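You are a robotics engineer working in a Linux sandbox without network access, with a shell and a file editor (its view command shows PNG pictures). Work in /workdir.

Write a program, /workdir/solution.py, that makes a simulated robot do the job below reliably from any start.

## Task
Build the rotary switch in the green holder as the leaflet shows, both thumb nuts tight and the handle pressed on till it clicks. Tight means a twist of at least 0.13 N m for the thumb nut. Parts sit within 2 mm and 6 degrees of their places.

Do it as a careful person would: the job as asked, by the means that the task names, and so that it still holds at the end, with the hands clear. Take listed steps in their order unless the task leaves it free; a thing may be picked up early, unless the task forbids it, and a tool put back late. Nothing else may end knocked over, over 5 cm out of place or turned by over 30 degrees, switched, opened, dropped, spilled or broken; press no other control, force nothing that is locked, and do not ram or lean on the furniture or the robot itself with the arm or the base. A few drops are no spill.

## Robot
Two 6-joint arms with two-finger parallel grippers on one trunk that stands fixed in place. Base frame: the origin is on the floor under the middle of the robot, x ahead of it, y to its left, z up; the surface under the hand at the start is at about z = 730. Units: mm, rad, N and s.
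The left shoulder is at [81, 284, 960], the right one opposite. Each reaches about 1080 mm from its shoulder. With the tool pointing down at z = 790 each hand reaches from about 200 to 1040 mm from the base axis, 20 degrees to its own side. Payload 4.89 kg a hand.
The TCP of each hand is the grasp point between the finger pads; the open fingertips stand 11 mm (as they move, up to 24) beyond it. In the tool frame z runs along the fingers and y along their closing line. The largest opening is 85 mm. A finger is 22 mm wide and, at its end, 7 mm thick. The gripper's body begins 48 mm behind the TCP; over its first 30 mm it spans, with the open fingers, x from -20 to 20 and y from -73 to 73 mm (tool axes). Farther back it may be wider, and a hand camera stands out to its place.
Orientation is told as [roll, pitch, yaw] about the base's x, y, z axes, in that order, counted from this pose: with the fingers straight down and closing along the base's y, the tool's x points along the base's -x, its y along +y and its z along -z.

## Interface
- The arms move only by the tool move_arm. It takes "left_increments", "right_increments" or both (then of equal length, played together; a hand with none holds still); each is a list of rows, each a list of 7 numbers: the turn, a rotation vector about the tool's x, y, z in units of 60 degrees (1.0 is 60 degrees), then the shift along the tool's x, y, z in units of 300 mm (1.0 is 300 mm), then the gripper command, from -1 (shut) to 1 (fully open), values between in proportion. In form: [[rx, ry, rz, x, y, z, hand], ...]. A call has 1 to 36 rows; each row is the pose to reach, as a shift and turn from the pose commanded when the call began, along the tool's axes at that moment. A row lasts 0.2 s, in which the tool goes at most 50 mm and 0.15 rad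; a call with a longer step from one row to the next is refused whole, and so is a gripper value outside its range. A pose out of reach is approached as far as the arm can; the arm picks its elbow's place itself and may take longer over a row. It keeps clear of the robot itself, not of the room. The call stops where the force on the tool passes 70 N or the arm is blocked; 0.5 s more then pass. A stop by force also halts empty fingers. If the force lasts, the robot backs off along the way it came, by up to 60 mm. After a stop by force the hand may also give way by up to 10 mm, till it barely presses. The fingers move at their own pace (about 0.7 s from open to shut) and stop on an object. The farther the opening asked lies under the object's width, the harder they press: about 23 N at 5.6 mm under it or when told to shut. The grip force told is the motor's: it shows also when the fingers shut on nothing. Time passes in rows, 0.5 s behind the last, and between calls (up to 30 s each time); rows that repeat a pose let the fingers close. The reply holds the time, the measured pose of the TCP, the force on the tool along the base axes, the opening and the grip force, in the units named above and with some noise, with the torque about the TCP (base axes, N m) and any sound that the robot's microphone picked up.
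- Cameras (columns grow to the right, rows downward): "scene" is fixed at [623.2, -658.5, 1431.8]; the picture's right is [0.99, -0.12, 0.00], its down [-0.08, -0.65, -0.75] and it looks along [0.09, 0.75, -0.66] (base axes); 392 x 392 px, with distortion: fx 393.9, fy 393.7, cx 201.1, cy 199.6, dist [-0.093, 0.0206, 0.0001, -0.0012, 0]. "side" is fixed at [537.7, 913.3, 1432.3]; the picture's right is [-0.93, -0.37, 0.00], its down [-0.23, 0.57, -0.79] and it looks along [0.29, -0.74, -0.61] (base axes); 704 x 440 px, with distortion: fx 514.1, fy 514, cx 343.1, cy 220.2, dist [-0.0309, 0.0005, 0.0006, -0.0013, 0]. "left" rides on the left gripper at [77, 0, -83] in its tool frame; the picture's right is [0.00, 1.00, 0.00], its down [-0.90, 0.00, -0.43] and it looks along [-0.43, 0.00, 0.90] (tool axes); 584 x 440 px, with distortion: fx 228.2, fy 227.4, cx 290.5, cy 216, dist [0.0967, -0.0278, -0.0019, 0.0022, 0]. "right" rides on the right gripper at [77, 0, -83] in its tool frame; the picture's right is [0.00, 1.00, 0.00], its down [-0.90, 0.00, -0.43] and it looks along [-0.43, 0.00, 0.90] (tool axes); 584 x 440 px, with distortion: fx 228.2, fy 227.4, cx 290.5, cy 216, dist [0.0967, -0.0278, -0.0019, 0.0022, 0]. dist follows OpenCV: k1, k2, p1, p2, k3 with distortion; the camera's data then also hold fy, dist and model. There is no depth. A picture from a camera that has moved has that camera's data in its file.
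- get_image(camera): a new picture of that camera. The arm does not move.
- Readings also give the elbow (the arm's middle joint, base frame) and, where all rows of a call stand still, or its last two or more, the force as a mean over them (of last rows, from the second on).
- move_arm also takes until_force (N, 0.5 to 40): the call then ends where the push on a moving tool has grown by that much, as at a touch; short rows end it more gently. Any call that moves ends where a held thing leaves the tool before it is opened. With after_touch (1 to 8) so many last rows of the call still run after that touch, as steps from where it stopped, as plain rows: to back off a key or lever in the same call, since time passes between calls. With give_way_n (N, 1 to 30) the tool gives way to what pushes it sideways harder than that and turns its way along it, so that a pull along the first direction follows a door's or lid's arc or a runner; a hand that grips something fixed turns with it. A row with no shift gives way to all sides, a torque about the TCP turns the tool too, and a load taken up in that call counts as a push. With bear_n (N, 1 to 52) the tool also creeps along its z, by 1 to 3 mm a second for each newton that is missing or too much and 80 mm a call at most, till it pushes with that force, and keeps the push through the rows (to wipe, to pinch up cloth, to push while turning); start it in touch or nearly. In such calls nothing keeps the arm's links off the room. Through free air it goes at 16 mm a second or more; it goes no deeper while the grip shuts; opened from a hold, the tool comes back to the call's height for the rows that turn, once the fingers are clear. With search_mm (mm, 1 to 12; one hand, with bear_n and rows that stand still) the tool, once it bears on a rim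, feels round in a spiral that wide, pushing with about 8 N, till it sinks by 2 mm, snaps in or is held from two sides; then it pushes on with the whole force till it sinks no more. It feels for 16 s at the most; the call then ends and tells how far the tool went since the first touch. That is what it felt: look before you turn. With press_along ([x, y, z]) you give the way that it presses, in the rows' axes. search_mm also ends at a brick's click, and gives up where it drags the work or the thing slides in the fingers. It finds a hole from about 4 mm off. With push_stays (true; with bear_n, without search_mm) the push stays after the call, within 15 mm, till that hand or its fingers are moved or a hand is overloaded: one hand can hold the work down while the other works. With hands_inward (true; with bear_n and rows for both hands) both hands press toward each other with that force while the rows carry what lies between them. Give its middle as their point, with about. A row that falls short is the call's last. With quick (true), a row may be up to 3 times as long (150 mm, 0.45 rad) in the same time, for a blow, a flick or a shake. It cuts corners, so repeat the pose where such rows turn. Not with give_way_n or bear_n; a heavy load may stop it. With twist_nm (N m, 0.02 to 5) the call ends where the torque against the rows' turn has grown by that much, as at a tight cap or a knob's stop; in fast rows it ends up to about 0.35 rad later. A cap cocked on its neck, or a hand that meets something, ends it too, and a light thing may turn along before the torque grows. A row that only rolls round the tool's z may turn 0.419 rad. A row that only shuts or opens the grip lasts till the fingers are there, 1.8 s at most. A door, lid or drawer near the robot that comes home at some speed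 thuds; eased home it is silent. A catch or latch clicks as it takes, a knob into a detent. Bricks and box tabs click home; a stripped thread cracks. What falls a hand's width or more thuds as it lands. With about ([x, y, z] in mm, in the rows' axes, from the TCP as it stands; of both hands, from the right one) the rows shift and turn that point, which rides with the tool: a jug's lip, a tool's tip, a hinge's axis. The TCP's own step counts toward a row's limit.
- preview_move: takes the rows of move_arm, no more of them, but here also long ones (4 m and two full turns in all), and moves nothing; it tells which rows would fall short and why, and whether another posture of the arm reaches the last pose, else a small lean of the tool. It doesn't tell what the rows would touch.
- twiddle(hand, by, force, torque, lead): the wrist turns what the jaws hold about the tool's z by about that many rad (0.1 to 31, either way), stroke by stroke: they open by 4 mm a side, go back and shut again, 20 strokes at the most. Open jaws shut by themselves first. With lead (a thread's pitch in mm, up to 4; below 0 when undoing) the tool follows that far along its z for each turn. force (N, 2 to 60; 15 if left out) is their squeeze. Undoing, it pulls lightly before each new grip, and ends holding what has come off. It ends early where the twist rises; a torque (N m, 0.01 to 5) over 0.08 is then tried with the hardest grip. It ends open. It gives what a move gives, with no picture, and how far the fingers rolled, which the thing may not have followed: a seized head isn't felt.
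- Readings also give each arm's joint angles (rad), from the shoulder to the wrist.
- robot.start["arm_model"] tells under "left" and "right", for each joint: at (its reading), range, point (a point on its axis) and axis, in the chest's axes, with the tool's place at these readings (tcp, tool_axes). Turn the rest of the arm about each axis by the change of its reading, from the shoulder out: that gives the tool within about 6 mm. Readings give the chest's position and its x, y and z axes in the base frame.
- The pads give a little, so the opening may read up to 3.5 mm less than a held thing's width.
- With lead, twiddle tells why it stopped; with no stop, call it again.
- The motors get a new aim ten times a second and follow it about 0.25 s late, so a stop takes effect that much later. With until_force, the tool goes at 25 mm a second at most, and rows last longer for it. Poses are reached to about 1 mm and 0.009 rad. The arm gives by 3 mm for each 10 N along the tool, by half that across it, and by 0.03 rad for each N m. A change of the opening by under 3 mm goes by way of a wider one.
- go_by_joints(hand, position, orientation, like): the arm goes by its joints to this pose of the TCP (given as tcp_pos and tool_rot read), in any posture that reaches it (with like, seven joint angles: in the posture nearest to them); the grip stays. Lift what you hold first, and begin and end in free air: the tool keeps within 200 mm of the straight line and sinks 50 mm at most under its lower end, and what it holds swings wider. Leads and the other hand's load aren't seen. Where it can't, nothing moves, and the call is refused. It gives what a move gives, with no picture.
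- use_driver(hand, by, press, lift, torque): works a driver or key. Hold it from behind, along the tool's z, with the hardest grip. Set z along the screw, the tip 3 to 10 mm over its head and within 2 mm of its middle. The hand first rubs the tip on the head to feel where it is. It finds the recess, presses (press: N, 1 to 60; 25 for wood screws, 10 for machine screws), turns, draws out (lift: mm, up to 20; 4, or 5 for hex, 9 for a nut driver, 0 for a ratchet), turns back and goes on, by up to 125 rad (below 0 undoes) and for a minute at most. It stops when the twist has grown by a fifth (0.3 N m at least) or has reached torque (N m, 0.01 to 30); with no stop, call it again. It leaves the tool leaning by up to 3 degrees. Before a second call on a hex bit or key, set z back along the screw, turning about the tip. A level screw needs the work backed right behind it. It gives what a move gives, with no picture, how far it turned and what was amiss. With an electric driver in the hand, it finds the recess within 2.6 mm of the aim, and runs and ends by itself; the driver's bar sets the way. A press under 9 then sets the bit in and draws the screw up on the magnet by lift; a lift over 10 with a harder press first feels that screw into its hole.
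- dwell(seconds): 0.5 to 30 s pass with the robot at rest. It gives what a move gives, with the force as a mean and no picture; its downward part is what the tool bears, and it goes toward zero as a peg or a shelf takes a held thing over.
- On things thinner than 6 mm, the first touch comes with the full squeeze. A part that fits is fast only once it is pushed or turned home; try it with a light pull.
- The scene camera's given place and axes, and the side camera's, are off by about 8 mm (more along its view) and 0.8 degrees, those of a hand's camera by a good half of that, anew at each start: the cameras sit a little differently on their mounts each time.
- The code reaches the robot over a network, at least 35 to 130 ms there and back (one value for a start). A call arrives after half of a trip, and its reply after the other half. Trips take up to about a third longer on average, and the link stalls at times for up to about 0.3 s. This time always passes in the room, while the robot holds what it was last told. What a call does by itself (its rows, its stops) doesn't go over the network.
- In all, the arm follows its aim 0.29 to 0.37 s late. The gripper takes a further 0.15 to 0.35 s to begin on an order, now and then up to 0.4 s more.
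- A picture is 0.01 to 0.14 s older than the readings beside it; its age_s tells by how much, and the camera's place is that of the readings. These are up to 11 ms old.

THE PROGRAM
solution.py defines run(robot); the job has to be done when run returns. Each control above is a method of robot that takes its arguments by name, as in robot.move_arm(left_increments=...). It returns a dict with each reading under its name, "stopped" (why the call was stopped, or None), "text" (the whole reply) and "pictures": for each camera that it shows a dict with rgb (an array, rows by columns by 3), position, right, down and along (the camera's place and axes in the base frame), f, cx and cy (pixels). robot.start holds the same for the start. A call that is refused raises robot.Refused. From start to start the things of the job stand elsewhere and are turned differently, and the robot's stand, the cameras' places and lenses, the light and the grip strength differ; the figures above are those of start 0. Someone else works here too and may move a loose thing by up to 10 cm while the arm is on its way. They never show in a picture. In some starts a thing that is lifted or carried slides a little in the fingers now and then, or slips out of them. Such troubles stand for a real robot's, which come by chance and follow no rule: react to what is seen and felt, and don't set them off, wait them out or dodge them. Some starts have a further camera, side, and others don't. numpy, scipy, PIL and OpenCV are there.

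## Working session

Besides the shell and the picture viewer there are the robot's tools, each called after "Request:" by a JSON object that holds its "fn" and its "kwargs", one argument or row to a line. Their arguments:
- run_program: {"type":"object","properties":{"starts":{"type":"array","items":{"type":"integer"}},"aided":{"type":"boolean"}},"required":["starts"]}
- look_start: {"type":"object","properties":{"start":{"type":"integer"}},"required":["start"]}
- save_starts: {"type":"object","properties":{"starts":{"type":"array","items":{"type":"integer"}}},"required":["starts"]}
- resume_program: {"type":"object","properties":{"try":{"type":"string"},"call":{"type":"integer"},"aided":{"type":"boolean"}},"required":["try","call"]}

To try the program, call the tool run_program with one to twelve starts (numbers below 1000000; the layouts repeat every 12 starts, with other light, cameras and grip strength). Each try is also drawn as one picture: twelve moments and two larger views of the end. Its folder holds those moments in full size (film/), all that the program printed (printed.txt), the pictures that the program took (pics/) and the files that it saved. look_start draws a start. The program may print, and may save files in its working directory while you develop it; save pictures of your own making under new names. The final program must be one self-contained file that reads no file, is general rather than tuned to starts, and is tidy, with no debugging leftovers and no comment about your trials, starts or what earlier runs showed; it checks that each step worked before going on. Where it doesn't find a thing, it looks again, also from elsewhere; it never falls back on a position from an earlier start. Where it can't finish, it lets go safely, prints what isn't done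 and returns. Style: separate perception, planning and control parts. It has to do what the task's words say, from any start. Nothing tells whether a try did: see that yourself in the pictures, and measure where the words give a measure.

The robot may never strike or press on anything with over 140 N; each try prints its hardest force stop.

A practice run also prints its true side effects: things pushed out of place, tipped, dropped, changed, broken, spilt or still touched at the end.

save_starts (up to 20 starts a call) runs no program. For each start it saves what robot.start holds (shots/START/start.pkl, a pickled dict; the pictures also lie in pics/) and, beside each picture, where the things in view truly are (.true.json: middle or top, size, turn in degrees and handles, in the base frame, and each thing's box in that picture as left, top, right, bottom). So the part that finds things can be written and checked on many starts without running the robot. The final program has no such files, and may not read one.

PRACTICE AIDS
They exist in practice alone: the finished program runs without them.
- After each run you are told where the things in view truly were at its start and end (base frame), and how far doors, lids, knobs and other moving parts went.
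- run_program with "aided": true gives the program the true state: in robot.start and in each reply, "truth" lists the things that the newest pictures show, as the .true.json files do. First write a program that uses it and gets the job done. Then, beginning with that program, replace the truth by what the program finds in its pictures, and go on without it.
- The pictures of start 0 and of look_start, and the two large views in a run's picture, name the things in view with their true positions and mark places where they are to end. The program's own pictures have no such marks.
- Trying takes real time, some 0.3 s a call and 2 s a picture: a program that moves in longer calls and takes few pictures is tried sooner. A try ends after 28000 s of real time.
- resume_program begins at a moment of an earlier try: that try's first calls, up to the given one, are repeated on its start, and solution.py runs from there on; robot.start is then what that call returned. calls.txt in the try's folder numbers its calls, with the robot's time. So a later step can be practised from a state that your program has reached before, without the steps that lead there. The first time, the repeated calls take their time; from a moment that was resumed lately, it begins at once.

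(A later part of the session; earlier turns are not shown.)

```bash
cd /workdir; cat src/d_perception.py src/e_bench.py
```

```text
# ======================================================================================
# Perception
# ======================================================================================

class CameraMount:
    """What is learnt about one hand camera."""

    def __init__(self):
        self.told = CAMERA_IN_TOOL      # where the pictures' data put it on the tool
        self.offset = np.zeros(3)       # by how much those data differ from the arm's readings
        self.correction = Pose()        # from its told place to its real one

    def match_readings(self, views, tools):
        """Ties the pictures' camera data to the tool poses that were read with them."""
        axes = Rotation.from_matrix([tool.R.T @ view.told.R for view, tool in zip(views, tools)]).mean()
        rows = np.concatenate([np.c_[np.eye(3), tool.R] for tool in tools])
        spans = np.concatenate([view.told.p - tool.p for view, tool in zip(views, tools)])
        solution = np.linalg.solve(rows.T @ rows + np.diag([0.02, 0.02, 5, 0, 0, 0]), rows.T @ spans)
        self.offset, self.told = solution[:3], Pose(solution[3:], axes.as_matrix())


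class View:
    """One picture with its camera. A hand camera's view also knows the hand, which hides part of it."""

    def __init__(self, picture, mount=None, gap=None):
        self.rgb = picture['rgb'].astype(np.float32)
        self.focal = np.array([picture['f'], picture.get('fy', picture['f'])])
        self.centre = np.array([picture['cx'], picture['cy']])
        self.distortion = np.array(picture.get('dist', np.zeros(5)), float)
        axes = Rotation.from_matrix(np.array([picture[k] for k in ('right', 'down', 'along')], float).T)
        self.told = Pose(picture['position'], axes.as_matrix())
        self.mount, self.gap = mount or CameraMount(), gap
        self.limit = np.array(self.rgb.shape[1::-1]) - 1

    @property
    def camera(self):
        return self.told.shifted(-self.mount.offset) @ self.mount.correction

    @property
    def tool(self):
        return self.told.shifted(-self.mount.offset) @ self.mount.told.inverse()

    def project(self, points):
        """Pixels of the points; far outside the picture for those out of view."""
        local = self.camera.local(points)
        depth = np.maximum(local[..., 2], 1e-3)
        x, y = local[..., 0] / depth, local[..., 1] / depth
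        k1, k2, p1, p2, _ = self.distortion
        r2 = x * x + y * y
        gain = 1 + r2 * (k1 + r2 * k2)
        pixels = np.stack([x * gain + 2 * p1 * x * y + p2 * (r2 + 2 * x * x),
                           y * gain + 2 * p2 * x * y + p1 * (r2 + 2 * y * y)], -1) * self.focal + self.centre
        pixels[r2 > 2.6] = -1000
        return pixels

    def slopes(self, points):
        """Pixels of the points, and how they move (2 by 3) with each point."""
        pixels = self.project(points[:, None] + np.r_[np.zeros((1, 3)), np.eye(3) * 0.1])
        return pixels[:, 0], (pixels[:, 1:] - pixels[:, :1]).transpose(0, 2, 1) / 0.1

    def shows(self, points, border=3, cover=()):
        """Which points lie in the picture and are neither behind the hand nor behind the covering things."""
        pixels = self.project(points)
        shown = ((pixels >= border) & (pixels <= self.limit - border)).all(-1)
        for thing in cover:
            shown[shown] = ~thing.hides(points[shown], self.camera.p, 1.0)
        if self.gap is None:
            return shown
        eye = (self.mount.told @ self.mount.correction).p
        rays = self.tool.local(points[shown]) - eye
        rays[np.abs(rays) < 1e-6] = 1e-6
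        boxes = hand_boxes(self.gap)[:FINGER_BOXES] + np.array([[-1.0], [1.0]]) * 0.8
        hidden = np.zeros(len(rays), bool)
        for mirror in SIDES:
            flip = np.array([1, mirror, 1])
            for box in boxes:
                ends = (box[:, None] - eye * flip) / (rays * flip)
                hidden |= ends.min(0).max(1) < np.minimum(ends.max(0).min(1), 1.0)
        shown[shown] = ~hidden
        return shown

    def sample(self, pixels, interpolation=cv2.INTER_LINEAR):
        pixels = pixels.astype(np.float32)
        return cv2.remap(self.rgb, pixels[..., 0], pixels[..., 1], interpolation, borderMode=cv2.BORDER_REPLICATE)

    def colours_at(self, points):
        return self.sample(self.project(points)[None])[0] if len(points) else np.zeros((0, 3))

    def from_above(self, middle, size, step):
        """The level square round middle, redrawn as seen from above: colours, points and where it is seen."""
        offsets = np.arange(-size / 2, size / 2, step)
        points = middle + np.stack([*np.meshgrid(offsets, offsets), np.zeros((len(offsets),) * 2)], -1)
        coarse = self.shows(points[::4, ::4]).astype(np.uint8)
        seen = np.kron(coarse, np.ones((4, 4), np.uint8))[:len(offsets), :len(offsets)]
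        return self.sample(self.project(points)), points, cv2.erode(seen, np.ones((5, 5))) > 0

    def cells(self, pixels, slopes, shifts):
        """Rows and columns to which each of the shifts takes each of the pixels."""
        moved = pixels[:, :, None].astype(np.float32) + slopes.astype(np.float32) @ shifts.T.astype(np.float32)
        return tuple(np.clip(moved[:, i] + 0.5, 0, self.limit[i]).astype(np.int32) for i in (1, 0))

    @cached_property
    def directions(self):
        return edge_directions(self.rgb)

    @cached_property
    def brassiness(self):
        return np.clip((log_colour(self.rgb) @ (0.5, 0.5, -1) - 0.25) / 0.15, 0, 1)


def log_colour(rgb):
    return np.log(rgb + 25)


def edge_directions(rgb):
    """Per pixel, twice the angle of the colour gradient as a complex number, near 1 in size on clear edges."""
    smooth = cv2.GaussianBlur(log_colour(rgb), (0, 0), 0.7)
    gradient = (cv2.Scharr(smooth, -1, 1, 0) + 1j * cv2.Scharr(smooth, -1, 0, 1)) / 32
    energy = (np.abs(gradient) ** 2).sum(2)
    floor = 0.03 ** 2 + 4 * np.median(energy) + 0.5 * cv2.GaussianBlur(energy, (0, 0), 2.0)
    return ((gradient ** 2).sum(2) / (energy + floor)).astype(np.complex64)


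def picture_edges(view, shape, pose, cover=()):
    """The shape's edges that the view shows: points, pixels, their slopes, unit normals and trust."""
    points, tangents, trust = shape.edges(pose.local(view.camera.p), pose.R[2])
    points, tangents = pose.apply(points), tangents @ pose.R.T
    whole, keep = trust.sum(), view.shows(points, cover=cover)
    pixels, slopes = view.slopes(points[keep])
    tangents = np.einsum('nij,nj->ni', slopes, tangents[keep])
    trust = trust[keep] / whole * np.clip(norm(tangents) / norm(slopes[:, 0]), 0, 1)
    return points[keep], pixels, slopes, unit(tangents)[:, ::-1] * (1, -1), trust


def strip_credit(view, pose, cover, shifts):
    """A bridge is a plain block but for the brass strip on its top: how far the colours bear out each shift."""
    normals = np.repeat(np.r_[np.eye(3), -np.eye(3)], 3, 0)
    lengthwise = np.tile(np.outer((-2.2, 0, 2.2), (1, 0, 0)), (6, 1)) * (normals[:, :1] == 0)
    points = pose.apply(BRIDGE.middle + UP * 0.4 + normals * BRIDGE.size / 2 + lengthwise)
    facing = (unit(view.camera.p - points) * (normals @ pose.R.T)).sum(1) > 0.35
    keep = facing & view.shows(points, cover=cover)
    brass = view.brassiness[view.cells(*view.slopes(points[keep]), shifts)]
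    return np.where(normals[keep, 2:] > 0, 0.2 * brass - 0.04, -0.15 * brass).sum(0) / 3


def agreement(views, shape, pose, cover=(), shifts=np.zeros((1, 3))):
    """How well the pictures' edges run along the shape's, for each shift of it: 0 to nearly 1."""
    total, weight = 0.0, 0.0
    for view in views:
        _, pixels, slopes, normals, trust = picture_edges(view, shape, pose, cover)
        wanted = (normals[:, 0] - 1j * normals[:, 1]) ** 2 * trust
        total = total + (wanted.astype(np.complex64) @ view.directions[view.cells(pixels, slopes, shifts)]).real
        weight += trust.sum()
        if shape is BRIDGE:
            total = total + trust.sum() * strip_credit(view, pose, cover, shifts)
    return total / max(weight, 0.45 * min(len(views), 2))


def score_in(views, shape, pose, cover=()):
    return float(agreement(views, shape, pose, cover)[0])


def search(views, shape, guess, reach, turn_by=np.pi, cover=(), heights=(0,)):
    """Tries all shifts and level turns round the guess. Returns the best pose and its agreement."""
    pivot = guess.apply(shape.anchor)
    step = max(0.6, 1.1 * min(norm(pivot - view.camera.p) / view.focal[0] for view in views))
    offsets = np.arange(-np.ceil(reach / step), np.ceil(reach / step) + 1) * step
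    shifts = np.array(list(product(offsets, offsets, heights)))
    if abs(guess.R[2, 2]) > 0.999:
        turn_by = min(turn_by, shape.symmetry / 2)
    count = int(np.ceil(turn_by * norm((guess.apply(shape.skin) - pivot)[:, :2]).max() / step / 2.2))
    best, best_score = guess, -1.0
    for angle in np.arange(-count, count + 1) * turn_by / max(count, 1):
        pose = guess.spun(angle, pivot)
        scores = agreement(views, shape, pose, cover, shifts)
        if scores.max() > best_score:
            best, best_score = pose.shifted(shifts[scores.argmax()]), scores.max()
    return best, best_score


def measure_edges(view, shape, pose, reach, cover=()):
    """Looks across each edge for its true place. Returns points, px per mm of each, misses in px, weights."""
    points, pixels, slopes, normals, trust = picture_edges(view, shape, pose, cover)
    if not len(points):
        return points, points, trust, trust
    across = np.arange(-reach - 1, reach + 1.01, 0.5)
    line = pixels[:, None] + across[:, None] * normals[:, None]
    along = (normals[:, ::-1] * (1, -1))[:, None]
    profile = sum(view.sample(line + k * along, cv2.INTER_CUBIC) for k in (-0.8, 0, 0.8)) / 3
    step, across = norm(profile[:, 2:] - profile[:, :-2]), across[2:-2]
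    peak = (step[:, 1:-1] >= step[:, 2:]) & (step[:, 1:-1] > step[:, :-2])
    index = (step[:, 1:-1] * peak * np.exp(-(across / reach) ** 2)).argmax(1)
    rows = np.arange(len(points))
    before, at, after = (step[rows, index + k] for k in range(3))
    miss = across[index] + 0.25 * np.clip((before - after) / np.minimum(before - 2 * at + after, -1e-6), -1, 1)
    contrast = np.clip(at / (5 + 0.08 * profile.mean((1, 2))), 0, 1) * peak[rows, index]
    return points, np.einsum('ni,nij->nj', normals, slopes), miss, trust * contrast ** 2


def robust_step(jacobian, miss, weight, spread, so_far, scale):
    """The change of the unknowns that explains the misses best, outliers set aside, given their spreads."""
    change = np.zeros(len(spread))
    stiffness = np.diag(np.asarray(spread, float) ** -2)
    for _ in range(5):
        pull = jacobian.T * (400 * weight / (1 + ((miss - jacobian @ change) / scale) ** 2))
        change = np.linalg.solve(pull @ jacobian + stiffness, pull @ miss - stiffness @ so_far)
    return change


def pose_jacobian(points, gains, pose):
    """How the misses change as the points shift and turn with the pose, along its own axes."""
    return np.c_[gains @ pose.R, np.cross(points - pose.p, gains) @ pose.R]


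def nudged(pose, change):
    return pose @ Pose(change[:3], turn(change[3:]))


FIXED = 1e-5
ON_LEVEL = (5, 5, FIXED, FIXED, FIXED, 0.3)
ANY_WAY = (5, 5, 5, 0.2, 0.2, 0.3)


def refine(views, shape, pose, spread=ON_LEVEL, cover=(), reaches=(2.5, 2, 1.5, 1.5)):
    """Fits the shape's edges to the views; the spreads are along and about the base's axes."""
    total = np.zeros(6)
    for reach in reaches:
        points, gains, miss, weight = map(np.concatenate, zip(*(measure_edges(v, shape, pose, reach, cover)
                                                                for v in views)))
        middle = Pose(pose.apply(shape.middle))
        change = robust_step(pose_jacobian(points, gains, middle), miss, weight, spread, total, reach * 0.3)
        pose, total = nudged(middle, change) @ middle.inverse() @ pose, total + change
    return Thing(shape, pose, score_in(views, shape, pose, cover))


def adjust_mount(views, pose, measure, scales):
    """Fits the camera's mount and the pose of one fixed thing together to what measure finds in the views."""
    mount = views[0].mount
    spread = (20, 20, FIXED, FIXED, FIXED, 0.3, 8, 8, 8, 0.015, 0.015, 0.015)
    total = np.r_[np.zeros(6), mount.correction.p, turn_vector(mount.correction.R)]
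    for scale in scales:
        rows = []
        for view in views:
            points, gains, miss, weight = measure(view, pose, scale)
            rows.append((np.c_[pose_jacobian(points, gains, pose), -pose_jacobian(points, gains, view.camera)],
                         miss, weight))
        change = robust_step(*map(np.concatenate, zip(*rows)), spread, total, scale * 0.3)
        pose, mount.correction = nudged(pose, change[:6]), nudged(mount.correction, change[6:])
        total += change
    return pose


def calibrate(views, shape, pose):
    """Finds the mount of the views' camera from one fixed thing seen from all round.

    Returns the thing's pose and its agreement in each view.
    """
    sightings = {}

    def against_sighting(view, where, _):
        local, wanted, normals, trust = sightings[view]
        pixels, slopes = view.slopes(where.apply(local))
        gains = np.einsum('ni,nij->nj', normals, slopes)
        return where.apply(local), gains, ((wanted - pixels) * normals).sum(1), trust

    for reach, heights in ((26, (-14, -7, 0, 7, 14)), (6, (-3, 0, 3))):
        for view in views:
            found = [search([view], shape, pose.raised(height), reach, 0.03) for height in heights]
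            seen = refine([view], shape, max(found, key=lambda f: f[1])[0], (5, 5, 5, 0.01, 0.01, 0.1))
            points, pixels, _, normals, trust = picture_edges(view, shape, seen.pose)
            sightings[view] = seen.pose.local(points), pixels, normals, trust * max(seen.score, 0.0) ** 2
        pose = adjust_mount(views, pose, against_sighting, (40, 10, 3))
    pose = adjust_mount(views, pose, lambda view, where, reach: measure_edges(view, shape, where, reach),
                        (2.5, 2, 1.5, 1.5))
    return pose, [score_in([view], shape, pose) for view in views]


COLOUR_BOUNDS = {       # least and most of (log red/green, log green/blue, green)
    'red': ((0.25, -0.4, 0), (3.0, 0.5, 255)),
    'yellow': ((-0.15, 0.4, 50), (0.55, 3.0, 255)),
    'brass': ((-0.15, 0.25, 10), (0.7, 3.0, 255)),
    'blue': ((-2.0, -1.5, 20), (-0.08, -0.17, 255)),
    'green': ((-1.0, -0.1, 20), (0.03, 0.6, 255)),
    'contact': ((-0.15, -0.12, 40), (0.38, 0.75, 255)),
    'ivory': ((-0.18, -0.18, 70), (0.3, 0.4, 255)),
    'black': ((-0.2, -0.25, 0), (0.25, 0.3, 150)),
    'any': ((-3.0, -3.0, 0), (3.0, 3.0, 255))}


def is_colour(rgb, name):
    logs = np.log(rgb + 8)
    values = np.stack([logs[..., 0] - logs[..., 1], logs[..., 1] - logs[..., 2], rgb[..., 1]], -1)
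    low, high = COLOUR_BOUNDS[name]
    return ((values >= low) & (values <= high)).all(-1)


def has_its_colour(views, thing, cover=()):
< truncated lines 299-330 >
...ell[0], cell[1]].argmax()])
            for cell in peaks(scores.max(0), 8, 0.17, count)]


def specks(view, middle, size, colour='any'):
    """Small things that stand out from the ground within a square: their places and the colours round them."""
    colours, points, seen = view.from_above(np.array([*middle[:2], TABLE + 7]), size, 1.0)
    small = cv2.resize(colours, None, fx=1 / 3, fy=1 / 3, interpolation=cv2.INTER_AREA).astype(np.uint8)
    ground = cv2.resize(cv2.medianBlur(small, 17), colours.shape[1::-1]).astype(np.float32)
    odd = contrast(log_colour(colours) - log_colour(ground)) * seen * is_colour(colours, colour)
    return [(points[r, c] - UP * 7, colours[max(r - 9, 0):r + 10, max(c - 9, 0):c + 10])
            for r, c in peaks(cv2.GaussianBlur(odd, (0, 0), 5), 7, 0.055, 60)]


def blemishes(views, thing, colour, known):
    """The places on a thing's top that differ most from the rest of it and have the given colour."""
    points = thing.pose.apply(thing.shape.prisms[0].grid(2.5))
    odd, seen = np.zeros((2, len(points)))
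    for view in views:
        shown = view.shows(points, cover=[other for other in known if other is not thing])
        if shown.sum() > 20:
            rgb = view.colours_at(points[shown] + UP * 4)
            odd[shown] += contrast(log_colour(rgb) - log_colour(np.median(rgb, 0))) * is_colour(rgb, colour)
            seen[shown] += 1
    nearness = np.exp(-(norm(points[:, None, :2] - points[:, :2]) / 6) ** 2)
    odd = nearness @ odd / (nearness @ seen + 3)
    return spread_out([Pose(points[index]) for index in np.argsort(-odd) if odd[index] > 0.07], 14)[:4]


def spread_out(poses, distance):
    kept = []
    for pose in poses:
        if all(norm(pose.p - other.p) > distance for other in kept):
            kept.append(pose)
    return kept


def recognise(view, shape, guess, reach, turn_by=np.pi, cover=()):
    """The shape near the guess, or None if the view shows nothing of its form and colour there."""
    pose, score = search([view], shape, guess, reach, turn_by, cover)
    if score < 0.2:
        return None
    thing = refine([view], shape, pose, cover=cover)
    return thing if thing.score > 0.25 and has_its_colour([view], thing) else None


def best_of(things):
    return max(filter(None, things), key=lambda thing: thing.score, default=None)


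def without_repeats(things):
    kept = []
    for thing in sorted(things, key=lambda t: -t.score):
        if not any(other.shape is thing.shape and distance_between(other.pose, thing.pose) < 5 for other in kept):
            kept.append(thing)
    return kept


def nearest_views(views, point, known, count):
    views = [view for view in views if view.shows(point[None], 8, known)[0]]
    return sorted(views, key=lambda view: norm(view.camera.p - point))[:count]


def cross_check(views, thing, known=()):
    """The thing fitted to the nearest views that show it. It scores what the two best of them give."""
    views = nearest_views(views, thing.middle, known, 4)
    if len(views) < 2:
        return Thing(thing.shape, thing.pose, 0.1 + thing.score / 2)
    pose = refine(views, thing.shape, thing.pose, reaches=(2, 1.5)).pose
    return Thing(thing.shape, pose, float(np.mean(sorted(score_in([v], thing.shape, pose) for v in views)[-2:])))


def find_fixture(looks, shape, size, known=()):
    """The holder or the stand, or None. Looks are pairs of a view and the middle of the square to search in it."""
    found = [recognise(view, shape, guess, 10, 0.1) for view, middle in looks
             for guess in outline_spots(view, shape, middle, size, 5)
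             if not any(thing.covers(guess.p) for thing in known)]
    best = best_of(cross_check([view for view, _ in looks], thing) for thing in without_repeats(filter(None, found)))
    return best if best and best.score > 0.3 else None


def find_leaflet(views, holder):
    """The leaflet, which leans back somewhere behind the holder."""
    shifts = np.array([(x, y, 0) for x, y in product(np.arange(-15, 15, 1.5), repeat=2)])
    found = []
    for x, y in product(range(150, 241, 30), range(-150, 151, 30)):
        guess = Pose(holder.p + (x, y, 4.5), LEAFLET_AXES)
        scores = agreement(views, LEAFLET, guess, shifts=shifts)
        found.append(Thing(LEAFLET, guess.shifted(shifts[scores.argmax()]), scores.max()))
    return best_of(found)


def in_the_open(view, point, things, margin):
    """Whether a point on the table is neither under nor behind any of the things."""
    point = (point + UP * 5)[None]
    return not any((thing.covers(point, margin) | thing.hides(point, view.camera.p, margin))[0] for thing in things)


def find_parts(view, shapes, middle, size, known):
    """Sightings of the shapes, standing on the table within a square, clear of the known things.

    Also returns the places of all small things seen there, whatever they are.
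    """
    found = []
    for pattern, kinds in ((REAR_PLATE, (DECK, FRONT_PLATE, REAR_PLATE)), (MARKING_PLATE, (MARKING_PLATE,))):
        for guess in outline_spots(view, pattern, middle, size, 6):
            if in_the_open(view, guess.p, known, 0.0):
                found += filter(None, (recognise(view, shape, guess, 7, 0.1) for shape in kinds if shape in shapes))
    large = [*known, *(thing for thing in found if thing.score > 0.42)]
    places = [(place, colours) for place, colours in specks(view, middle, size) if in_the_open(view, place, large, 5)]
    for place, colours in places:
        for shape in shapes:
            if not shape.is_plate and is_colour(colours, shape.colour).mean() > 0.12:
                found += filter(None, [recognise(view, shape, Pose(place), 5 + shape.radius * 0.35)])
    return found, [place for place, _ in places]


def things_near(things, point, distance):
    return [thing for thing in things if norm((thing.pose.p - point)[:2]) < distance + thing.shape.radius]


def settle_fit(views, shape, pose, cover):
    """The part fitted to the views: in the pose's own attitude, unless it clearly leans."""
    on_table = abs(Thing(shape, pose).footing[2] - TABLE) < 0.1
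    resting = refine(views, shape, pose, (5, 5, FIXED if on_table else 3, FIXED, FIXED, 0.3), cover)
    leaning = refine(views, shape, resting.pose, ANY_WAY, cover, (4, 3, 2.5, 2, 1.5, 1.5))
    if leaning.score > resting.score + 0.07 and leaning.footing[2] > TABLE - 2:
        return Thing(shape, leaning.pose, leaning.score - 0.07)
    return resting


def hangs_in_the_air(thing, known):
    """Whether a part is off the table, or long and aslant, with nothing near that could hold it so."""
    aslant = thing.shape.size.max() > 40 and np.abs(thing.pose.R[2]).max() < 0.995
    return ((aslant or thing.footing[2] > TABLE + 1.5)
            and all(norm(thing.skin[::3, None] - other.skin).min() > 7 for other in known))


def fit_fallen(views, shape, spot, reach, turn_by, known, tries):
    """The part in the attitude that explains the views best, resting near the spot; or None."""
    cover, found = things_near(known, spot.p, 60), []
    heights = np.arange(-7.5, 7.6, 2.5) if spot.p[2] > TABLE + 0.1 else (0,)
    for guess in shape.resting_poses(spot.p):
        for quarter in range(4 if abs(guess.R[2, 2]) < 0.999 else 2):
            found.append(search(views, shape, guess.spun(spot.yaw + quarter * QUARTER, spot.p), reach, turn_by,
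                                cover, heights))
    found.sort(key=lambda f: -f[1])
    things = [settle_fit(views, shape, pose, cover) for pose, score in found[:tries]
              if score > max(0.12, found[0][1] - 0.15)]
    return best_of(Thing(shape, thing.pose, thing.score - 0.12 * hangs_in_the_air(thing, cover))
                   for thing in things if has_its_colour(views, thing, cover))


def fit_again(views, thing, known):
    """A part of whose place and attitude there is a rough idea, as closer views show it; or None."""
    shape, footing = thing.shape, thing.footing
    level_axis = thing.pose.R[:, np.abs(thing.pose.R[2, :2]).argmin()]
    yaw, turn_by = np.arctan2(level_axis[1], level_axis[0]), 0.2 if shape.size.max() > 40 else QUARTER / 2
    levels = [TABLE] + [footing[2]] * int(footing[2] > TABLE + 4)
    return best_of(fit_fallen(views, shape, Pose.upright(*footing[:2], level, yaw), 12, turn_by, known, 6)
                   for level in levels)


def find_in_place(views, shape, pose, rise, known):
    """The part where it belongs, or stuck up to rise above that."""
    cover = things_near(known, pose.p, 60)
    found = [search(views, shape, pose.raised(height), 2, 0.1, cover, (-2, 0, 2))
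             for height in range(0, int(rise) + 3, 6)]
    return settle_fit(views, shape, max(found, key=lambda f: f[1])[0], cover)


def find_fallen(looks, shape, size, known):
    """Rough sightings of a part that may lie in any attitude, on the table or on one of the known things."""
    views, spots, found = [view for view, _ in looks], [], []
    for view, middle in looks:
        if shape.is_plate:
            seen = outline_spots(view, shape, middle, size, 4)
        else:
            seen = [Pose(place) for place, _ in specks(view, middle, size, shape.colour)]
        spots += [spot for spot in seen if in_the_open(view, spot.p, known, -10 if shape.is_plate else 1)]
    for thing in known:
        if thing.shape.is_plate and thing.shape is not LEAFLET and not shape.is_plate:
            spots += blemishes(nearest_views(views, thing.middle, (), 4), thing, shape.colour,
                               things_near(known, thing.pose.p, 60))
    for spot in spread_out(spots, 9):
        near = nearest_views(views, spot.p + UP * 10, things_near(known, spot.p, 60), 3)
        if near:
            found.append(fit_fallen(near, shape, spot, 6 if shape is SPINDLE else 11,
                                    0.12 if shape.is_plate else QUARTER / 2, known, 3))
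    return without_repeats(filter(None, found))


def identify(view, part, shapes, cover):
    """What a close view shows at the part's place: the part, another of about its size, or None."""
    rivals = [shape for shape in dict.fromkeys(shapes)
              if shape is not part.shape and shape is not SPINDLE and 0.7 < shape.radius / part.shape.radius < 1.4]
    itself = recognise(view, part.shape, part.pose, 4.5, 0.3, cover)
    rival = best_of(recognise(view, shape, part.pose, 4, cover=cover) for shape in rivals)
    if rival and rival.score > max(0.35, itself.score + 0.05 if itself else 0.0):
        return rival
    return itself if itself and itself.score > 0.3 else None


def bridge_seat(view, seat, settled, load):
    """A bridge's seat moves with the deck, which has some play on the rods."""
    deck = next(thing for thing in settled[::-1] if thing.shape is DECK)
    cover = [Thing(load.shape, view.tool @ load.pose), *settled[settled.index(deck) + 1:],
             *(thing for thing in settled if thing.shape in (REAR_PLATE, SPINDLE))]
    seen = refine([view], DECK, deck.pose, (1, 1, FIXED, FIXED, FIXED, 0.02), cover)
    if seen.score < 0.3 or not close_to(seen.pose, deck.pose, 1.8, 0.04):
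        return seat
    return seen.pose @ deck.pose.inverse() @ seat


def seated_pose(views, thing, settled):
    """The fitted part as the views show it."""
    return refine(views, thing.shape, thing.pose, (2, 2, 1, 0.03, 0.03, 0.05), settled, (3, 2, 1.5, 1.5))


def overlap(a, b):
    """Whether two things could not both be where they were seen."""
    return bool(distance_between(a.pose, b.pose) < a.shape.radius + b.shape.radius + 2
                and (a.covers(b.skin, 1.0).any() or b.covers(a.skin, 1.0).any()))


class Bench:
    """What is known about the things on the table."""

    SIDE_LIMITS = (-580.0, 525.0)       # counted from the holder, the neighbours' tall things begin here
    KIT_LIMITS = (-520.0, 430.0)        # and their small ones here

    def __init__(self, holder, leaflet):
        self.holder, self.leaflet = holder, leaflet
        self.stand = None
        self.loose = []
        self.fitted = []
        self.specks = []                # places of small things, known or not
        self.misses = []                # things that the fingers did not find where they were seen

    @property
    def settled(self):
        """The things that stay where they are."""
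        return [thing for thing in (self.holder, self.stand, *self.fitted) if thing]

    @property
    def things(self):
        return [self.leaflet, *self.settled, *self.loose]

    def seat(self, step):
        return self.holder.pose @ step.seat

    def take_stock(self, looks, size, shapes):
        """Lists the kit as it is laid out. Looks are pairs of a view and the middle of a square to search in it."""
        self.stand = find_fixture(looks, STAND, size, [self.holder, self.leaflet])
        self.loose = [Thing(SPINDLE, self.stand.pose @ SPINDLE_IN_STAND)] if self.stand else []
        views, known, sightings = [view for view, _ in looks], self.things, []
        for view, middle in looks:
            things, places = find_parts(view, set(shapes) - {SPINDLE}, middle, size, known)
            sightings += filter(self.may_be_ours, things)
            self.specks += places
        for thing in without_repeats(cross_check(views, thing, known) for thing in without_repeats(sightings)):
            wanted = sum(part.shape is thing.shape for part in self.loose) < shapes.count(thing.shape)
            if wanted and thing.score > 0.2 and not any(overlap(thing, other) for other in self.settled + self.loose):
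                self.loose.append(thing)

    def may_be_ours(self, thing):
        side = thing.pose.p[1] - self.holder.pose.p[1]
        return thing.shape.is_plate or self.KIT_LIMITS[0] < side < self.KIT_LIMITS[1]

    def credit(self, thing):
        """The thing's score, less something for each time that the fingers have missed it there."""
        return thing.score - 0.12 * sum(miss.shape is thing.shape and norm(miss.middle - thing.middle) < 5
                                        for miss in self.misses)

    def remove(self, part):
        self.loose.remove(part)
        self.specks = [place for place in self.specks if not part.covers(place, 8.0)]

    def surroundings(self):
        """Points on the leaflet, on the cheeks that prop it, and on the bounds toward the neighbours."""
        board = self.leaflet.skin
        rim = board[np.abs(self.leaflet.pose.local(board)[:, 1]) > 209][::8]
        cheeks = np.concatenate([rim - UP * drop for drop in range(12, 260, 12)])
        bounds = [(x, y, z) for x in range(-100, 400, 20) for y in self.SIDE_LIMITS for z in range(40, 340, 20)]
        return np.concatenate([board, cheeks[cheeks[:, 2] > TABLE], self.holder.pose.p + bounds])

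    def obstacles(self, without=None):
        """Points on everything that the hand has to keep clear of."""
        things = [thing for thing in self.settled + self.loose if thing is not without]
        return np.concatenate([self.surroundings(), *(thing.skin for thing in things)])
```

```bash
cd /workdir; sed -n 295,335p src/d_perception.py; cat src/f_planning.py
```

```text
    return ((values >= low) & (values <= high)).all(-1)


def has_its_colour(views, thing, cover=()):
    points = thing.pose.apply(thing.shape.face if thing.pose.tilt < 0.5 else thing.shape.girdle)
    colours = np.concatenate([view.colours_at(points[view.shows(points, cover=cover)]) for view in views])
    return len(colours) > 0.2 * len(points) and bool(is_colour(np.median(colours, 0), thing.shape.colour))


def contrast(difference):
    """How much a difference of log colours stands out; shade counts less than hue."""
    light = difference.mean(-1, keepdims=True)
    return np.minimum(np.hypot(light[..., 0], 2 * norm(difference - light)), 0.5)


def peaks(values, radius, least, count):
    """Row and column of the highest local maxima."""
    rows, columns = np.nonzero((values >= cv2.dilate(values, np.ones((2 * radius + 1,) * 2))) & (values > least))
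    return [(rows[i], columns[i]) for i in np.argsort(-values[rows, columns])[:count]]


def outline_spots(view, shape, middle, size, count):
    """Rough poses within a square at which the outline of the shape's top may lie."""
    top, step = shape.prisms[0], shape.radius / 22
    colours, points, seen = view.from_above(np.array([*middle[:2], TABLE + top.span[1]]), size, step)
    directions = edge_directions(colours) * seen
    rims = [p.outline(step) for p in shape.prisms if abs(p.span[1] - top.span[1]) < 0.1]
    outline, normals = (np.concatenate(parts) @ (1, 1j) for parts in zip(*rims))
    yaws, scores = np.arange(0, np.pi, np.pi / 32), []
    for spin in np.exp(1j * yaws):
        kernel, cells = np.zeros((47, 47), np.complex64), np.round(outline * spin / step) + 23 + 23j
        np.add.at(kernel, (cells.imag.astype(int), cells.real.astype(int)), (normals * spin) ** 2 / len(outline))
        scores.append(sum(cv2.filter2D(part(directions).copy(), -1, part(kernel).copy(),
                                       borderType=cv2.BORDER_CONSTANT) for part in (np.real, np.imag)))
    scores = np.array(scores)
    return [Pose.upright(*points[cell][:2], TABLE, yaws[scores[:, cell[0], cell[1]].argmax()])
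            for cell in peaks(scores.max(0), 8, 0.17, count)]


def specks(view, middle, size, colour='any'):
    """Small things that stand out from the ground within a square: their places and the colours round them."""


# ======================================================================================
# Planning
# ======================================================================================

CLEAR_HEIGHT = TABLE + 115      # over everything that stands on the table
CARRYING_HEIGHT = TABLE + 30    # over the loose parts
PARKING = {'left': Pose((420, 470, 1050), FINGERS_DOWN), 'right': Pose((420, -470, 1050), FINGERS_DOWN)}
HALF_TURN = Pose(R=about_z(np.pi))
RELEASE = 6.0                   # how much wider than a fitted part the fingers open
NUT_SWEEP = 1.7                 # a longer stroke would bring a finger to the spindle


def line_of_poses(start, goal, yaws, shift, angle):
    """Poses from start (left out) to goal, at most shift and angle apart; yaws are both ends' yaws."""
    leans = [yaw_and_lean(p.R)[1] for p in (start, goal)]
    swing = np.hypot(yaws[1] - yaws[0], norm(leans[1] - leans[0])) * 1.05
    count = max(1, int(np.ceil(max(norm(goal.p - start.p) / shift, swing / angle))))
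    return [Pose(start.p + (goal.p - start.p) * t,
                 tool_axes(yaws[0] + (yaws[1] - yaws[0]) * t, leans[0] + (leans[1] - leans[0]) * t))
            for t in np.arange(1, count + 1) / count]


def box_distance(points, boxes):
    outside = np.maximum(np.maximum(boxes[:, 0] - points[:, None], points[:, None] - boxes[:, 1]), 0)
    return float(norm(outside).min(initial=40.0))


def clearance(tool, gap, points, load=None):
    """The least distance from the hand and its load (a Thing in the tool frame) to any of the points."""
    local = tool.local(points)
    local = local[(np.abs(local[:, 0]) < 130) & (np.abs(local[:, 1]) < 110) & (local[:, 2] < 130)]
    room = box_distance(load.pose.local(local), load.shape.box[None]) if load else 40.0
    local[:, 1] = np.abs(local[:, 1])
    return min(room, box_distance(local[local[:, 2] < 50], hand_boxes(gap)))


def lowest_point(tool, gap, load=None):
    corners = [(x, s * y, z) for box in hand_boxes(gap) for x, y, z in product(*box.T) for s in SIDES]
    if load:
        corners += list(load.pose.apply(list(product(*load.shape.box.T))))
    return tool.apply(corners)[:, 2].min()


def nearby(points, pose, distance=230):
    return points[norm((points - pose.p)[:, :2]) < distance]


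def viewing_pose(kinematics, target, distance, obstacles, yaw, slant, floor):
    """A tool pose that shows the target at the given slant (x, y) from the camera's axis, or None.

    Of the poses that are in reach and clear, it is the one nearest to upright and to the given yaw and distance.
    """
    direction = CAMERA_IN_TOOL.R @ unit(np.array([*slant, 1.0]))
    outward = unit((target - kinematics.shoulder)[:2])
    options = sorted(product(np.arange(0, 0.8, 0.1), np.radians(np.arange(-180, 180, 20)), (0, 25, 50, 80)),
                     key=lambda o: 4 * o[0] + abs(o[1]) / 2 + o[2] / 120)
    for lean, change, farther in options:
        axes = tool_axes(yaw + change, outward * lean)
        pose = Pose(target - axes @ (CAMERA_IN_TOOL.p + direction * (distance + farther)), axes)
        pose = pose.raised(max(0.0, floor - lowest_point(pose, FULL_GAP)))
        if (kinematics.reaches(pose) and kinematics.stretch(pose) < 0.98
                and clearance(pose, FULL_GAP, obstacles) > 22):
            return pose
    return None


def route(kinematics, start, goal, gap, obstacles, floor, load=None):
    """Poses from straight over start to straight over goal that clear all in between, or None.

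    A load is carried no higher than it has to be. Where the straight way is shut, the hand draws back first.
    """
    ends = [(pose, clearance(pose, gap, obstacles, load)) for pose in (start, goal)]

    def safe_height(pose):
        margin = min(10.0, *(room + distance_between(pose, end) / 3 - 0.5 for end, room in ends))
        rise = floor - lowest_point(pose, gap, load)
        near = nearby(obstacles, pose)
        heights = pose.p[2] + (rise if load else max(rise, 0.0)) + np.arange(0, 200, 10)
        return next((z for z in heights if clearance(pose.at_height(z), gap, near, load) >= max(margin, 0.5)), 2000)

    for back_first, back_last in ((0, 0), (60, 0), (0, 60), (70, 70), (140, 0), (0, 140), (150, 150)):
        corners = [start, start.shifted((-back_first, 0, 0)), goal.shifted((-back_last, 0, 0)), goal]
        poses = [start]
        for a, b in zip(corners, corners[1:]):
            poses += line_of_poses(a, b, [kinematics.unwound_yaw(a), kinematics.unwound_yaw(b)], 22.0, 0.13)
        heights = np.array([safe_height(pose) for pose in poses])
        heights[[0, -1]] = np.maximum(heights[[0, -1]], (start.p[2], goal.p[2]))
        heights = np.max([heights, np.r_[heights[1:], 0], np.r_[0, heights[:-1]]], 0)
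        poses = [pose.at_height(z) for pose, z in zip(poses, heights)]
        if kinematics.reaches(*poses):
            return poses
    return None


@dataclass(eq=False)
class Hold:
    """The tool's pose in a part's frame, and the part's width between the fingers."""
    tool: Pose
    width: float
    cost: float = 0.0


@dataclass
class Pick:
    """One way of taking a part."""
    side: str
    hold: Hold
    source: Pose        # the part, turned to the one of its like poses that the hold refers to
    opening: float
    cost: float


@dataclass
class Transfer:
    """A part, its pick and where it then goes: to its seat (final) or to a handier place on the table."""
    part: Thing
    pick: Pick
    target: Pose
    final: bool


def like_poses(shape, pose):
    """The poses in which a part looks the same."""
    count = 2 if shape.symmetry else 12
    return [pose @ Pose(R=about_z(2 * np.pi * k / count)) for k in range(count)]


def regular_holds(grips, pitches):
    return [Hold(grip.hold(pitch), grip.width, 2 * rank + 15 * abs(pitch))
            for (rank, grip), pitch in product(enumerate(grips), pitches)]


def free_holds(part, askew):
    """Yields holds for a part however it lies: along its own level axes or, if askew, along any level line."""
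    shape, axes, skin = part.shape, part.pose.R, part.skin
    if askew:
        lines = [about_z(angle)[:, 0] for angle in np.arange(0, np.pi, np.pi / 8)]
    else:
        lines = axes.T if shape.symmetry else [axes[:, 2], unit(np.cross(axes[:, 2], UP + (1e-3, 0, 0)))]
    anchor, floor, top = part.pose.apply(shape.anchor), skin[:, 2].min(), skin[:, 2].max()
    levels = [floor + 1.2, floor + 4, floor + 7] + [top - 20] * int(top - floor > 30)
    for line, sign, pitch in product(lines, SIDES, (0,) if askew else np.arange(-4, 5) * 0.2):
        down = unit(line * line[2] - UP)
        frame = np.c_[np.cross(sign * line, down), sign * line, down]
        tool = frame @ turn((0, pitch, 0))
        for offset, level in product(range(-12, 13, 3), levels) if abs(line[2]) < 0.4 else ():
            tips = Pose(anchor + frame[:, 0] * offset, tool).at_height(level + 11 * abs(np.sin(pitch)))
            x, y, z = tips.local(skin).T
            depth = np.minimum(11 - np.abs(x), -z)
            between = y[depth > -1.5]
            if not len(between):
                continue
            width, centre = np.ptp(between), (between.min() + between.max()) / 2
            bite = min(depth[side * (y - centre) > width / 2 - 0.5].max() for side in SIDES)
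            if bite > 2.8 and 5 < width < FULL_GAP - 7:
                pose = part.pose.inverse() @ tips @ Pose((0, centre, -fingertip(width)))
                yield Hold(pose, width, 2 * abs(pitch) + abs(offset) / 8 + max(6 - bite, 0) + (level - floor) / 10)


def release_pose(shape, hold):
    """How a held part is best let go over the origin, and what that costs.

    The hand pitches so that the part comes as near upright as it can (the spindle: flat) and has least to fall.
    """
    in_hand, options = hold.tool.inverse(), []
    upright = np.clip(np.arctan2(in_hand.R[0, 2], -in_hand.R[2, 2]), -0.8, 0.8)
    for pitch in (upright, *np.arange(-4, 5) * 0.2):
        tool = Pose(R=FINGERS_DOWN @ turn((0, pitch, 0)))
        part = Thing(shape, tool @ in_hand)
        drop = max(part.footing[2] - lowest_point(tool, hold.width) + 0.5, 0.0)
        tilt = abs(part.pose.tilt - QUARTER) if shape is SPINDLE else part.pose.tilt
        pose = part.pose.shifted(UP * drop - part.footing)
        options.append((pose.spun(-pose.yaw if tilt < 0.1 else 0.0, np.zeros(3)), 12 * tilt + 0.6 * drop))
    return min(options, key=lambda option: option[1])


def reach_in(shape, hold):
    """How far the fingers reach past the nearest point of a part that they hold."""
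    return fingertip(hold.width) - hold.tool.local(shape.skin)[:, 2].min()


def hover_pose(shape, source, hold):
    """Where the hand waits and looks before it takes a part: drawn back along its fingers."""
    return source @ hold.tool @ Pose((0, 0, -reach_in(shape, hold) - 24))


def lift_height(shape):
    return 26.0 if shape is SPINDLE else 14.0


class TransferPlanner:
    """Chooses the arm and the hold for a part, and a stop on the table if no one hold does it all."""

    def __init__(self, kinematics, bench):
        self.kinematics, self.bench = kinematics, bench
        self.busy_side = None

    def plan(self, steps, busy_side):
        """The next transfer toward the first of the steps; None if none of its parts can be taken."""
        self.busy_side = busy_side
        return next(filter(None, self._transfers(steps)), None)

    def resting_place(self, side, shape, hold, near):
        """Where and how a held part can be let go, or None."""
        obstacles, release = self.bench.obstacles(), release_pose(shape, hold)[0]
        return next((place @ release for place in self._free_places(shape, near, obstacles)
                     if self._can_put_down(side, Thing(shape, place @ release), hold, obstacles)), None)

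    def _transfers(self, steps):
        """Yields transfers, or None for those that cannot be done, the most pressing first."""
        step, loose = steps[0], self.bench.loose
        seatings = self._regular_seatings(step)
        parts = [part for part in loose if part.shape is step.shape]
        for part in parts:
            if part.in_line_with(self.bench.seat(step)):
                yield self._push_on(part, seatings)
        if step.shape is SPINDLE:
            yield from (self._to_seat_as_it_lies(part, step) for part in parts if not part.is_upright)
        yield from (self._to_table(part) for part in loose if not part.is_upright)
        yield from (self._rescue(part, steps) for part in loose if part.is_upright)
        yield from (self._to_seat(part, seatings, self.bench.obstacles(part)) for part in parts if part.is_upright)
        yield from (self._to_table(part, seatings) for part in parts if part.is_upright)
        yield from (self._to_table(part, askew=True) for part in parts)
        for part in parts:
            yield from (self._to_table(other) for other in things_near(loose, part.middle, 25 + part.shape.radius)
                        if other is not part)

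    def _strain(self, side, *poses):
        """A cost for poses near the arm's limits; None if one is beyond them or near the other hand."""
        kinematics = self.kinematics[side]
        other = next(pose for name, pose in PARKING.items() if name != side)
        if not kinematics.reaches(*poses) or min(distance_between(pose, other) for pose in poses) < 270:
            return None
        return max(100 * max(kinematics.stretch(pose) - 0.96, 0) + 0.2 * abs(kinematics.roll(pose)) for pose in poses)

    def _seatings(self, step, holds):
        """For each side and hold with which the part can be fitted: the cost and the seat."""
        seat, seatings = self.bench.seat(step), {}
        obstacles = nearby(np.concatenate([self.bench.surroundings(), *(thing.skin for thing in self.bench.settled),
                                           *(part.skin for part in self.bench.loose if part.is_upright)]), seat)
        if step.shape is NUT:
            seat = seat @ Pose(R=about_z(NUT_SWEEP / 2))
        for hold, pose in product(holds, (seat, seat @ HALF_TURN)):
            tool = pose @ hold.tool
            way = [tool.raised(z) for z in np.linspace(0, step.waiting_height - step.seat.p[2] + 8, 8)]
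            if step.shape is NUT:
                way.append(tool @ Pose(R=about_z(NUT_SWEEP)))
            if tool.R[2, 2] > -np.cos(0.85) or any(clearance(at, hold.width + extra, obstacles) < 0.5
                                                   for at in way for extra in (0, RELEASE)):
                continue
            for side in self.kinematics:
                strain = self._strain(side, *way)
                if strain is not None and strain < seatings.get((side, hold), (np.inf,))[0]:
                    seatings[side, hold] = strain, pose
        return seatings

    def _regular_seatings(self, step):
        most = {NUT: 0, SPINDLE: 7}.get(step.shape, 2)
        return self._seatings(step, regular_holds(FITTING_GRIPS[step.shape], np.arange(-most, most + 1) / 10))

    def _picks(self, part, ways, obstacles, sources=None):
        """Yields the picks that are in reach and clear; ways are pairs of a side and a hold."""
        obstacles, own = nearby(obstacles, part.pose, 330), part.skin
        for (side, hold), source in product(ways, sources or like_poses(part.shape, part.pose)):
            tool, hover = source @ hold.tool, hover_pose(part.shape, source, hold)
            strain = self._strain(side, tool, hover, tool.raised(lift_height(part.shape) + 12))
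            if strain is None or lowest_point(tool, hold.width) < TABLE + 1:
                continue
            way = [tool.shifted((hover.p - tool.p) * share) for share in (0.0, 0.3, 0.65, 1.0)]
            for extra in (22, 14, 8, 5):
                opening = min(hold.width + extra, FULL_GAP)
                room = min(clearance(pose, opening, obstacles) for pose in way)
                if room >= (3 if part.is_upright else 0.3) + extra / 8 and clearance(tool, opening, own) >= 1.5:
                    cost = strain + hold.cost + (22 - extra) / 8 + max(10 - room, 0) / 3
                    yield Pick(side, hold, source, opening, cost + 0.7 * (side != self.busy_side))
                    break

    def _to_seat(self, part, seatings, obstacles, sources=None):
        options = [(pick, *seatings[pick.side, pick.hold]) for pick in self._picks(part, seatings, obstacles, sources)]
        if not options:
            return None
        pick, _, seat = min(options, key=lambda option: option[0].cost + option[1])
        return Transfer(part, pick, seat, True)

    def _to_seat_as_it_lies(self, part, step):
        return self._to_seat(part, self._seatings(step, free_holds(part, False)), self.bench.obstacles(part),
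                             [part.pose])

    def _push_on(self, part, seatings):
        """A transfer that takes a part in line with its seat as if it had been brought there."""
        if not seatings:
            return None
        (side, hold), (_, seat) = min(seatings.items(), key=lambda item: item[0][1].cost + item[1][0])
        return Transfer(part, Pick(side, hold, Pose(part.pose.p, seat.R), hold.width + RELEASE, 0.0), seat, True)

    def _rescue(self, part, steps):
        """A transfer that takes a part away before the growing stack shuts it in; None if there is no need."""
        last = max((index for index, step in enumerate(steps) if step.shape is part.shape), default=0)
        if last == 0 or part.shape is SPINDLE or distance_between(part.pose, self.bench.holder.pose) > 160:
            return None
        stack = [Thing(step.shape, self.bench.seat(step)) for step in steps[:last]]
        later = np.concatenate([self.bench.surroundings(), *(thing.skin for thing in self.bench.settled + stack)])
        if any(self._shifting_picks(part, later)):
            return None
        return self._to_table(part, self._regular_seatings(steps[last]), later)

    def _free_places(self, shape, near, obstacles):
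        """Poses on the open table before the holder, the handiest first."""
        holder = self.bench.holder.pose
        taken = np.concatenate([obstacles, np.reshape(self.bench.specks, (-1, 3))])[:, :2]
        places = [holder.p + (x, y, 0) for x in range(-250, -60, 20) for y in range(-300, 301, 20)]
        room = [norm(taken - place[:2]).min() - shape.radius for place in places]
        costs = [norm(place - near.p) + norm(place - holder.p) - 6 * min(free, 55) for place, free in zip(places, room)]
        return [Pose.upright(*places[index], holder.yaw + k * np.pi / 4) for index in np.argsort(costs)
                if room[index] > 20 for k in (0, 4, 2, 6, 1, 3, 5, 7)]

    def _can_put_down(self, side, part, hold, obstacles):
        tool, load = part.pose @ hold.tool, Thing(part.shape, hold.tool.inverse())
        strain = self._strain(side, tool, tool.raised(50), tool.shifted(-tool.R[:, 2] * 45))
        return (strain is not None and strain < 2
                and clearance(tool, min(hold.width + 14, FULL_GAP), obstacles, load) > 6)

    def _shifting_picks(self, part, obstacles, askew=False):
        """Yields picks for moving a part on the table, the best first."""
        if part.pose.tilt < 0.35 and part.shape is not SPINDLE and not askew:
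            holds = regular_holds(shifting_grips(part.shape), np.arange(-5, 6) * 0.16)
            yield from self._picks(part, [(side, hold) for hold in sorted(holds, key=lambda hold: hold.cost)
                                          for side in self.kinematics], obstacles)
        if askew or not part.is_upright:
            holds = [Hold(hold.tool, hold.width, hold.cost + release_pose(part.shape, hold)[1])
                     for hold in free_holds(part, askew)]
            yield from self._picks(part, [(side, hold) for hold in sorted(holds, key=lambda hold: hold.cost)
                                          for side in self.kinematics], obstacles, [part.pose])

    def _to_table(self, part, seatings=None, later=(), askew=False):
        """A transfer to the open table; with seatings, to where the part can go on among the later obstacles."""
        if part.shape is SPINDLE and part.is_upright:
            return None
        obstacles = self.bench.obstacles(part)
        later = np.concatenate([obstacles, np.reshape(later, (-1, 3))])
        picks = sorted(islice(self._shifting_picks(part, obstacles, askew), 24), key=lambda pick: pick.cost)[:6]
        releases = [release_pose(part.shape, pick.hold)[0] for pick in picks]
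        stops = ((pick, place @ release) for place in self._free_places(part.shape, part.pose, obstacles)
                 for pick, release in zip(picks, releases)
                 if self._can_put_down(pick.side, Thing(part.shape, place @ release), pick.hold, obstacles))
        return next((Transfer(part, pick, place, False) for pick, place in islice(stops, 60)
                     if seatings is None or self._to_seat(Thing(part.shape, place), seatings, later)), None)
```

```bash
cd /workdir; cat src/g_control.py
```

```text
# ======================================================================================
# Control
# ======================================================================================

class Trouble(Exception):
    """Something did not go as planned."""


class Arm:
    """One arm with its gripper and camera. Goals are poses of the TCP in the base frame."""

    ROW_SHIFT = 40.0
    ROW_TURN = 0.14
    ROWS_PER_CALL = 30
    TURN_PER_CALL = 2.6

    def __init__(self, robot, side):
        self.robot, self.side = robot, side
        self.readings = dict(robot.start)
        self.kinematics = Kinematics(robot.start['arm_model'][side], np.array(robot.start['chest position']))
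        self.mount = CameraMount()
        self.aim = self.pose            # the pose last commanded
        self.opening = FULL_GAP         # the opening to command
        self.load = None                # the Thing in the fingers, in the tool frame
        self.load_width = 0.0
        self.clicked = False            # whether something has latched since the last grasp

    def _reading(self, name):
        return np.array(self.readings[f'{self.side}_{name}'], float)

    @property
    def pose(self):
        return Pose(self._reading('tcp_pos'),
                    Rotation.from_euler('xyz', self._reading('tool_rot')).as_matrix() @ FINGERS_DOWN)

    @property
    def gap(self):
        return float(self._reading('finger_gap'))

    @property
    def force(self):
        return self._reading('wrist_force')

    @property
    def hold(self):
        return Hold(self.load.pose.inverse(), self.load_width)

    @property
    def span(self):
        """The gap that the fingers have or are about to have."""
        return self.load_width if self.load else self.opening

    def _send(self, poses, **options):
        """One call of move_arm through the given poses. Returns why it was stopped, or None."""
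        grip = float(np.clip(2 * self.opening / FULL_GAP - 1, -1, 1))
        steps = [self.aim.inverse() @ pose for pose in poses]
        rows = [[*map(float, turn_vector(s.R) / (np.pi / 3)), *map(float, s.p / 300), grip] for s in steps]
        try:
            reply = self.robot.move_arm(**{f'{self.side}_increments': rows}, **options)
        except self.robot.Refused as refusal:
            raise Trouble(f'a move was refused: {refusal}') from refusal
        self.readings.update(reply)
        self.aim = self.pose if reply['stopped'] or {'bear_n', 'give_way_n'} & set(options) else poses[-1]
        self.clicked |= bool(re.search('heard:.*(snap|click)', reply['text']))
        if self.load and (self.gap < self.load_width - 4 or 'left the tool' in (reply['stopped'] or '')):
            lost, self.load = self.load, None
            raise Trouble(f'the {lost.shape.name} left the fingers')
        return reply['stopped']

    def _line(self, start, goal, row_shift):
        """Poses from start to goal, a row apart."""
        yaws = [self.kinematics.unwound_yaw(p) for p in (start, goal)]
        return line_of_poses(start, goal, yaws, row_shift, self.ROW_TURN)

    def move(self, *goals, rest=2, row_shift=ROW_SHIFT, **options):
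        """Goes through the goals in straight lines. Returns why it was stopped, or None."""
        miss = self.aim.inverse() @ self.pose
        if norm(miss.p) > 7 or norm(turn_vector(miss.R)) > 0.03:
            self.aim = self.pose
        poses = []
        for goal in goals:
            poses += self._line(poses[-1] if poses else self.aim, goal, row_shift)
        while poses:
            turns = [norm(turn_vector(self.aim.R.T @ p.R)) for p in poses[:self.ROWS_PER_CALL]]
            count = next((i for i, angle in enumerate(turns) if angle > self.TURN_PER_CALL), len(turns))
            batch, poses = poses[:count], poses[count:]
            stopped = self._send(batch + ([] if poses else batch[-1:] * rest), **options)
            if stopped:
                return stopped
        return None

    def go(self, *goals, **options):
        """Like move, for ways that should be free."""
        stopped = self.move(*goals, **options)
        if stopped or norm(self.pose.p - goals[-1].p) > 12:
            raise Trouble(f'the {self.side} hand did not get through ({stopped or "it fell short"})')

    def shift(self, by):
        """A slow, straight move out of a tight place."""
        self.go(self.aim.shifted(by), row_shift=14.0)

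    def draw_up(self, by):
        """Lifts something off what guides it, giving way sideways so as not to take that along."""
        self.go(self.aim.raised(by), row_shift=6.0, give_way_n=2)

    def feel(self, by, force):
        """Moves until it meets the force. Returns whether it did."""
        return bool(self.move(self.aim.shifted(by), until_force=force))

    def settle(self, goal, tolerance=0.35, point=(0.0, 0.0, 0.0)):
        """Repeats small corrections until a point of the tool frame is where the goal puts it."""
        for attempt in range(8):
            error = goal.apply(point) - self.pose.apply(point)
            if norm(error) > 12 or norm(self.force) > 15:
                raise Trouble(f'the {self.side} hand cannot settle on its place')
            if norm(error[:2]) < tolerance + 0.06 * attempt and abs(error[2]) < 1.2:
                return
            self._send([Pose(self.aim.p + error * (1.0 if norm(error) > 2 else 0.6), goal.R)])

    def search_downward(self, width, force):
        """Feels round in a spiral for the way down."""
        down = [float(v) for v in self.aim.R.T @ -UP]
        self._send([self.aim] * 3, bear_n=force, search_mm=width, press_along=down)

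    def roll_to(self, goal, opening, row_turn=0.4, **options):
        """Sets the fingers, then rolls round the tool's axis. Returns why it was stopped, or None."""
        self.opening = opening
        angle = (self.aim.inverse() @ goal).yaw
        angles = np.linspace(-angle, 0, int(np.ceil(abs(angle) / row_turn)) + 1)
        return self._send([goal @ Pose(R=about_z(a)) for a in angles], **options)

    def set_gap(self, gap):
        """Opens or shuts the fingers and waits for them. Returns the gap that they reach."""
        self.opening = gap
        self._send([self.aim])
        return self.gap

    def grasp(self, shape, place, width):
        """Shuts the fingers on a part that is expected at this place in the tool frame."""
        if not max(width - 3.5, 3.0) < self.set_gap(0) < width + 2:
            raise Trouble(f'the fingers shut to {self.gap} mm on the {shape.name}')
        self.load, self.load_width, self.clicked = Thing(shape, place), width, False

    def let_go(self, gap):
        self.load = None
        self.set_gap(min(gap, FULL_GAP))

    def look(self):
        picture = self.robot.get_image(camera=self.side)['pictures'][self.side]
        return View(picture, self.mount, self.gap)


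class Team:
    """Both arms: one works while the other stays parked."""

    def __init__(self, robot):
        self.arms = {side: Arm(robot, side) for side in PARKING}
        self.arm = self.arms['left']
        self.bench = None

    @property
    def obstacles(self):
        return self.bench.obstacles() if self.bench else np.zeros((0, 3))

    def use(self, side):
        if side != self.arm.side:
            self.park()
            self.arm = self.arms[side]
        return self.arm

    def park(self):
        self.arm.opening = FULL_GAP
        self.travel(PARKING[self.arm.side])

    def travel(self, goal):
        """Takes the working hand to the goal, over and round all that is known."""
        arm, obstacles = self.arm, self.obstacles
        for floor in (CARRYING_HEIGHT,) if arm.load else (CLEAR_HEIGHT, CARRYING_HEIGHT + 7):
            poses = route(arm.kinematics, arm.aim, goal, arm.span, obstacles, floor, arm.load)
            if poses:
                return arm.go(poses[0], *poses, poses[-1], goal, rest=3)
        raise Trouble(f'the {arm.side} hand has no clear way')

    def view(self, target, distance, yaw=0.0, slant=(0.0, -0.35), floor=CLEAR_HEIGHT):
        """A picture of the target by the working hand, or None if that cannot get there."""
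        pose = viewing_pose(self.arm.kinematics, target, distance, self.obstacles, yaw, slant, floor)
        if pose is None:
            return None
        self.arm.opening = FULL_GAP
        self.travel(pose)
        return self.arm.look()

    def turn_to(self, place):
        """Changes hands if the place lies well on the other one's side. Returns the arm's heading toward it."""
        if abs(place[1]) > 130:
            self.use('left' if place[1] > 0 else 'right')
        return self.arm.kinematics.heading(Pose(place, FINGERS_DOWN))
```

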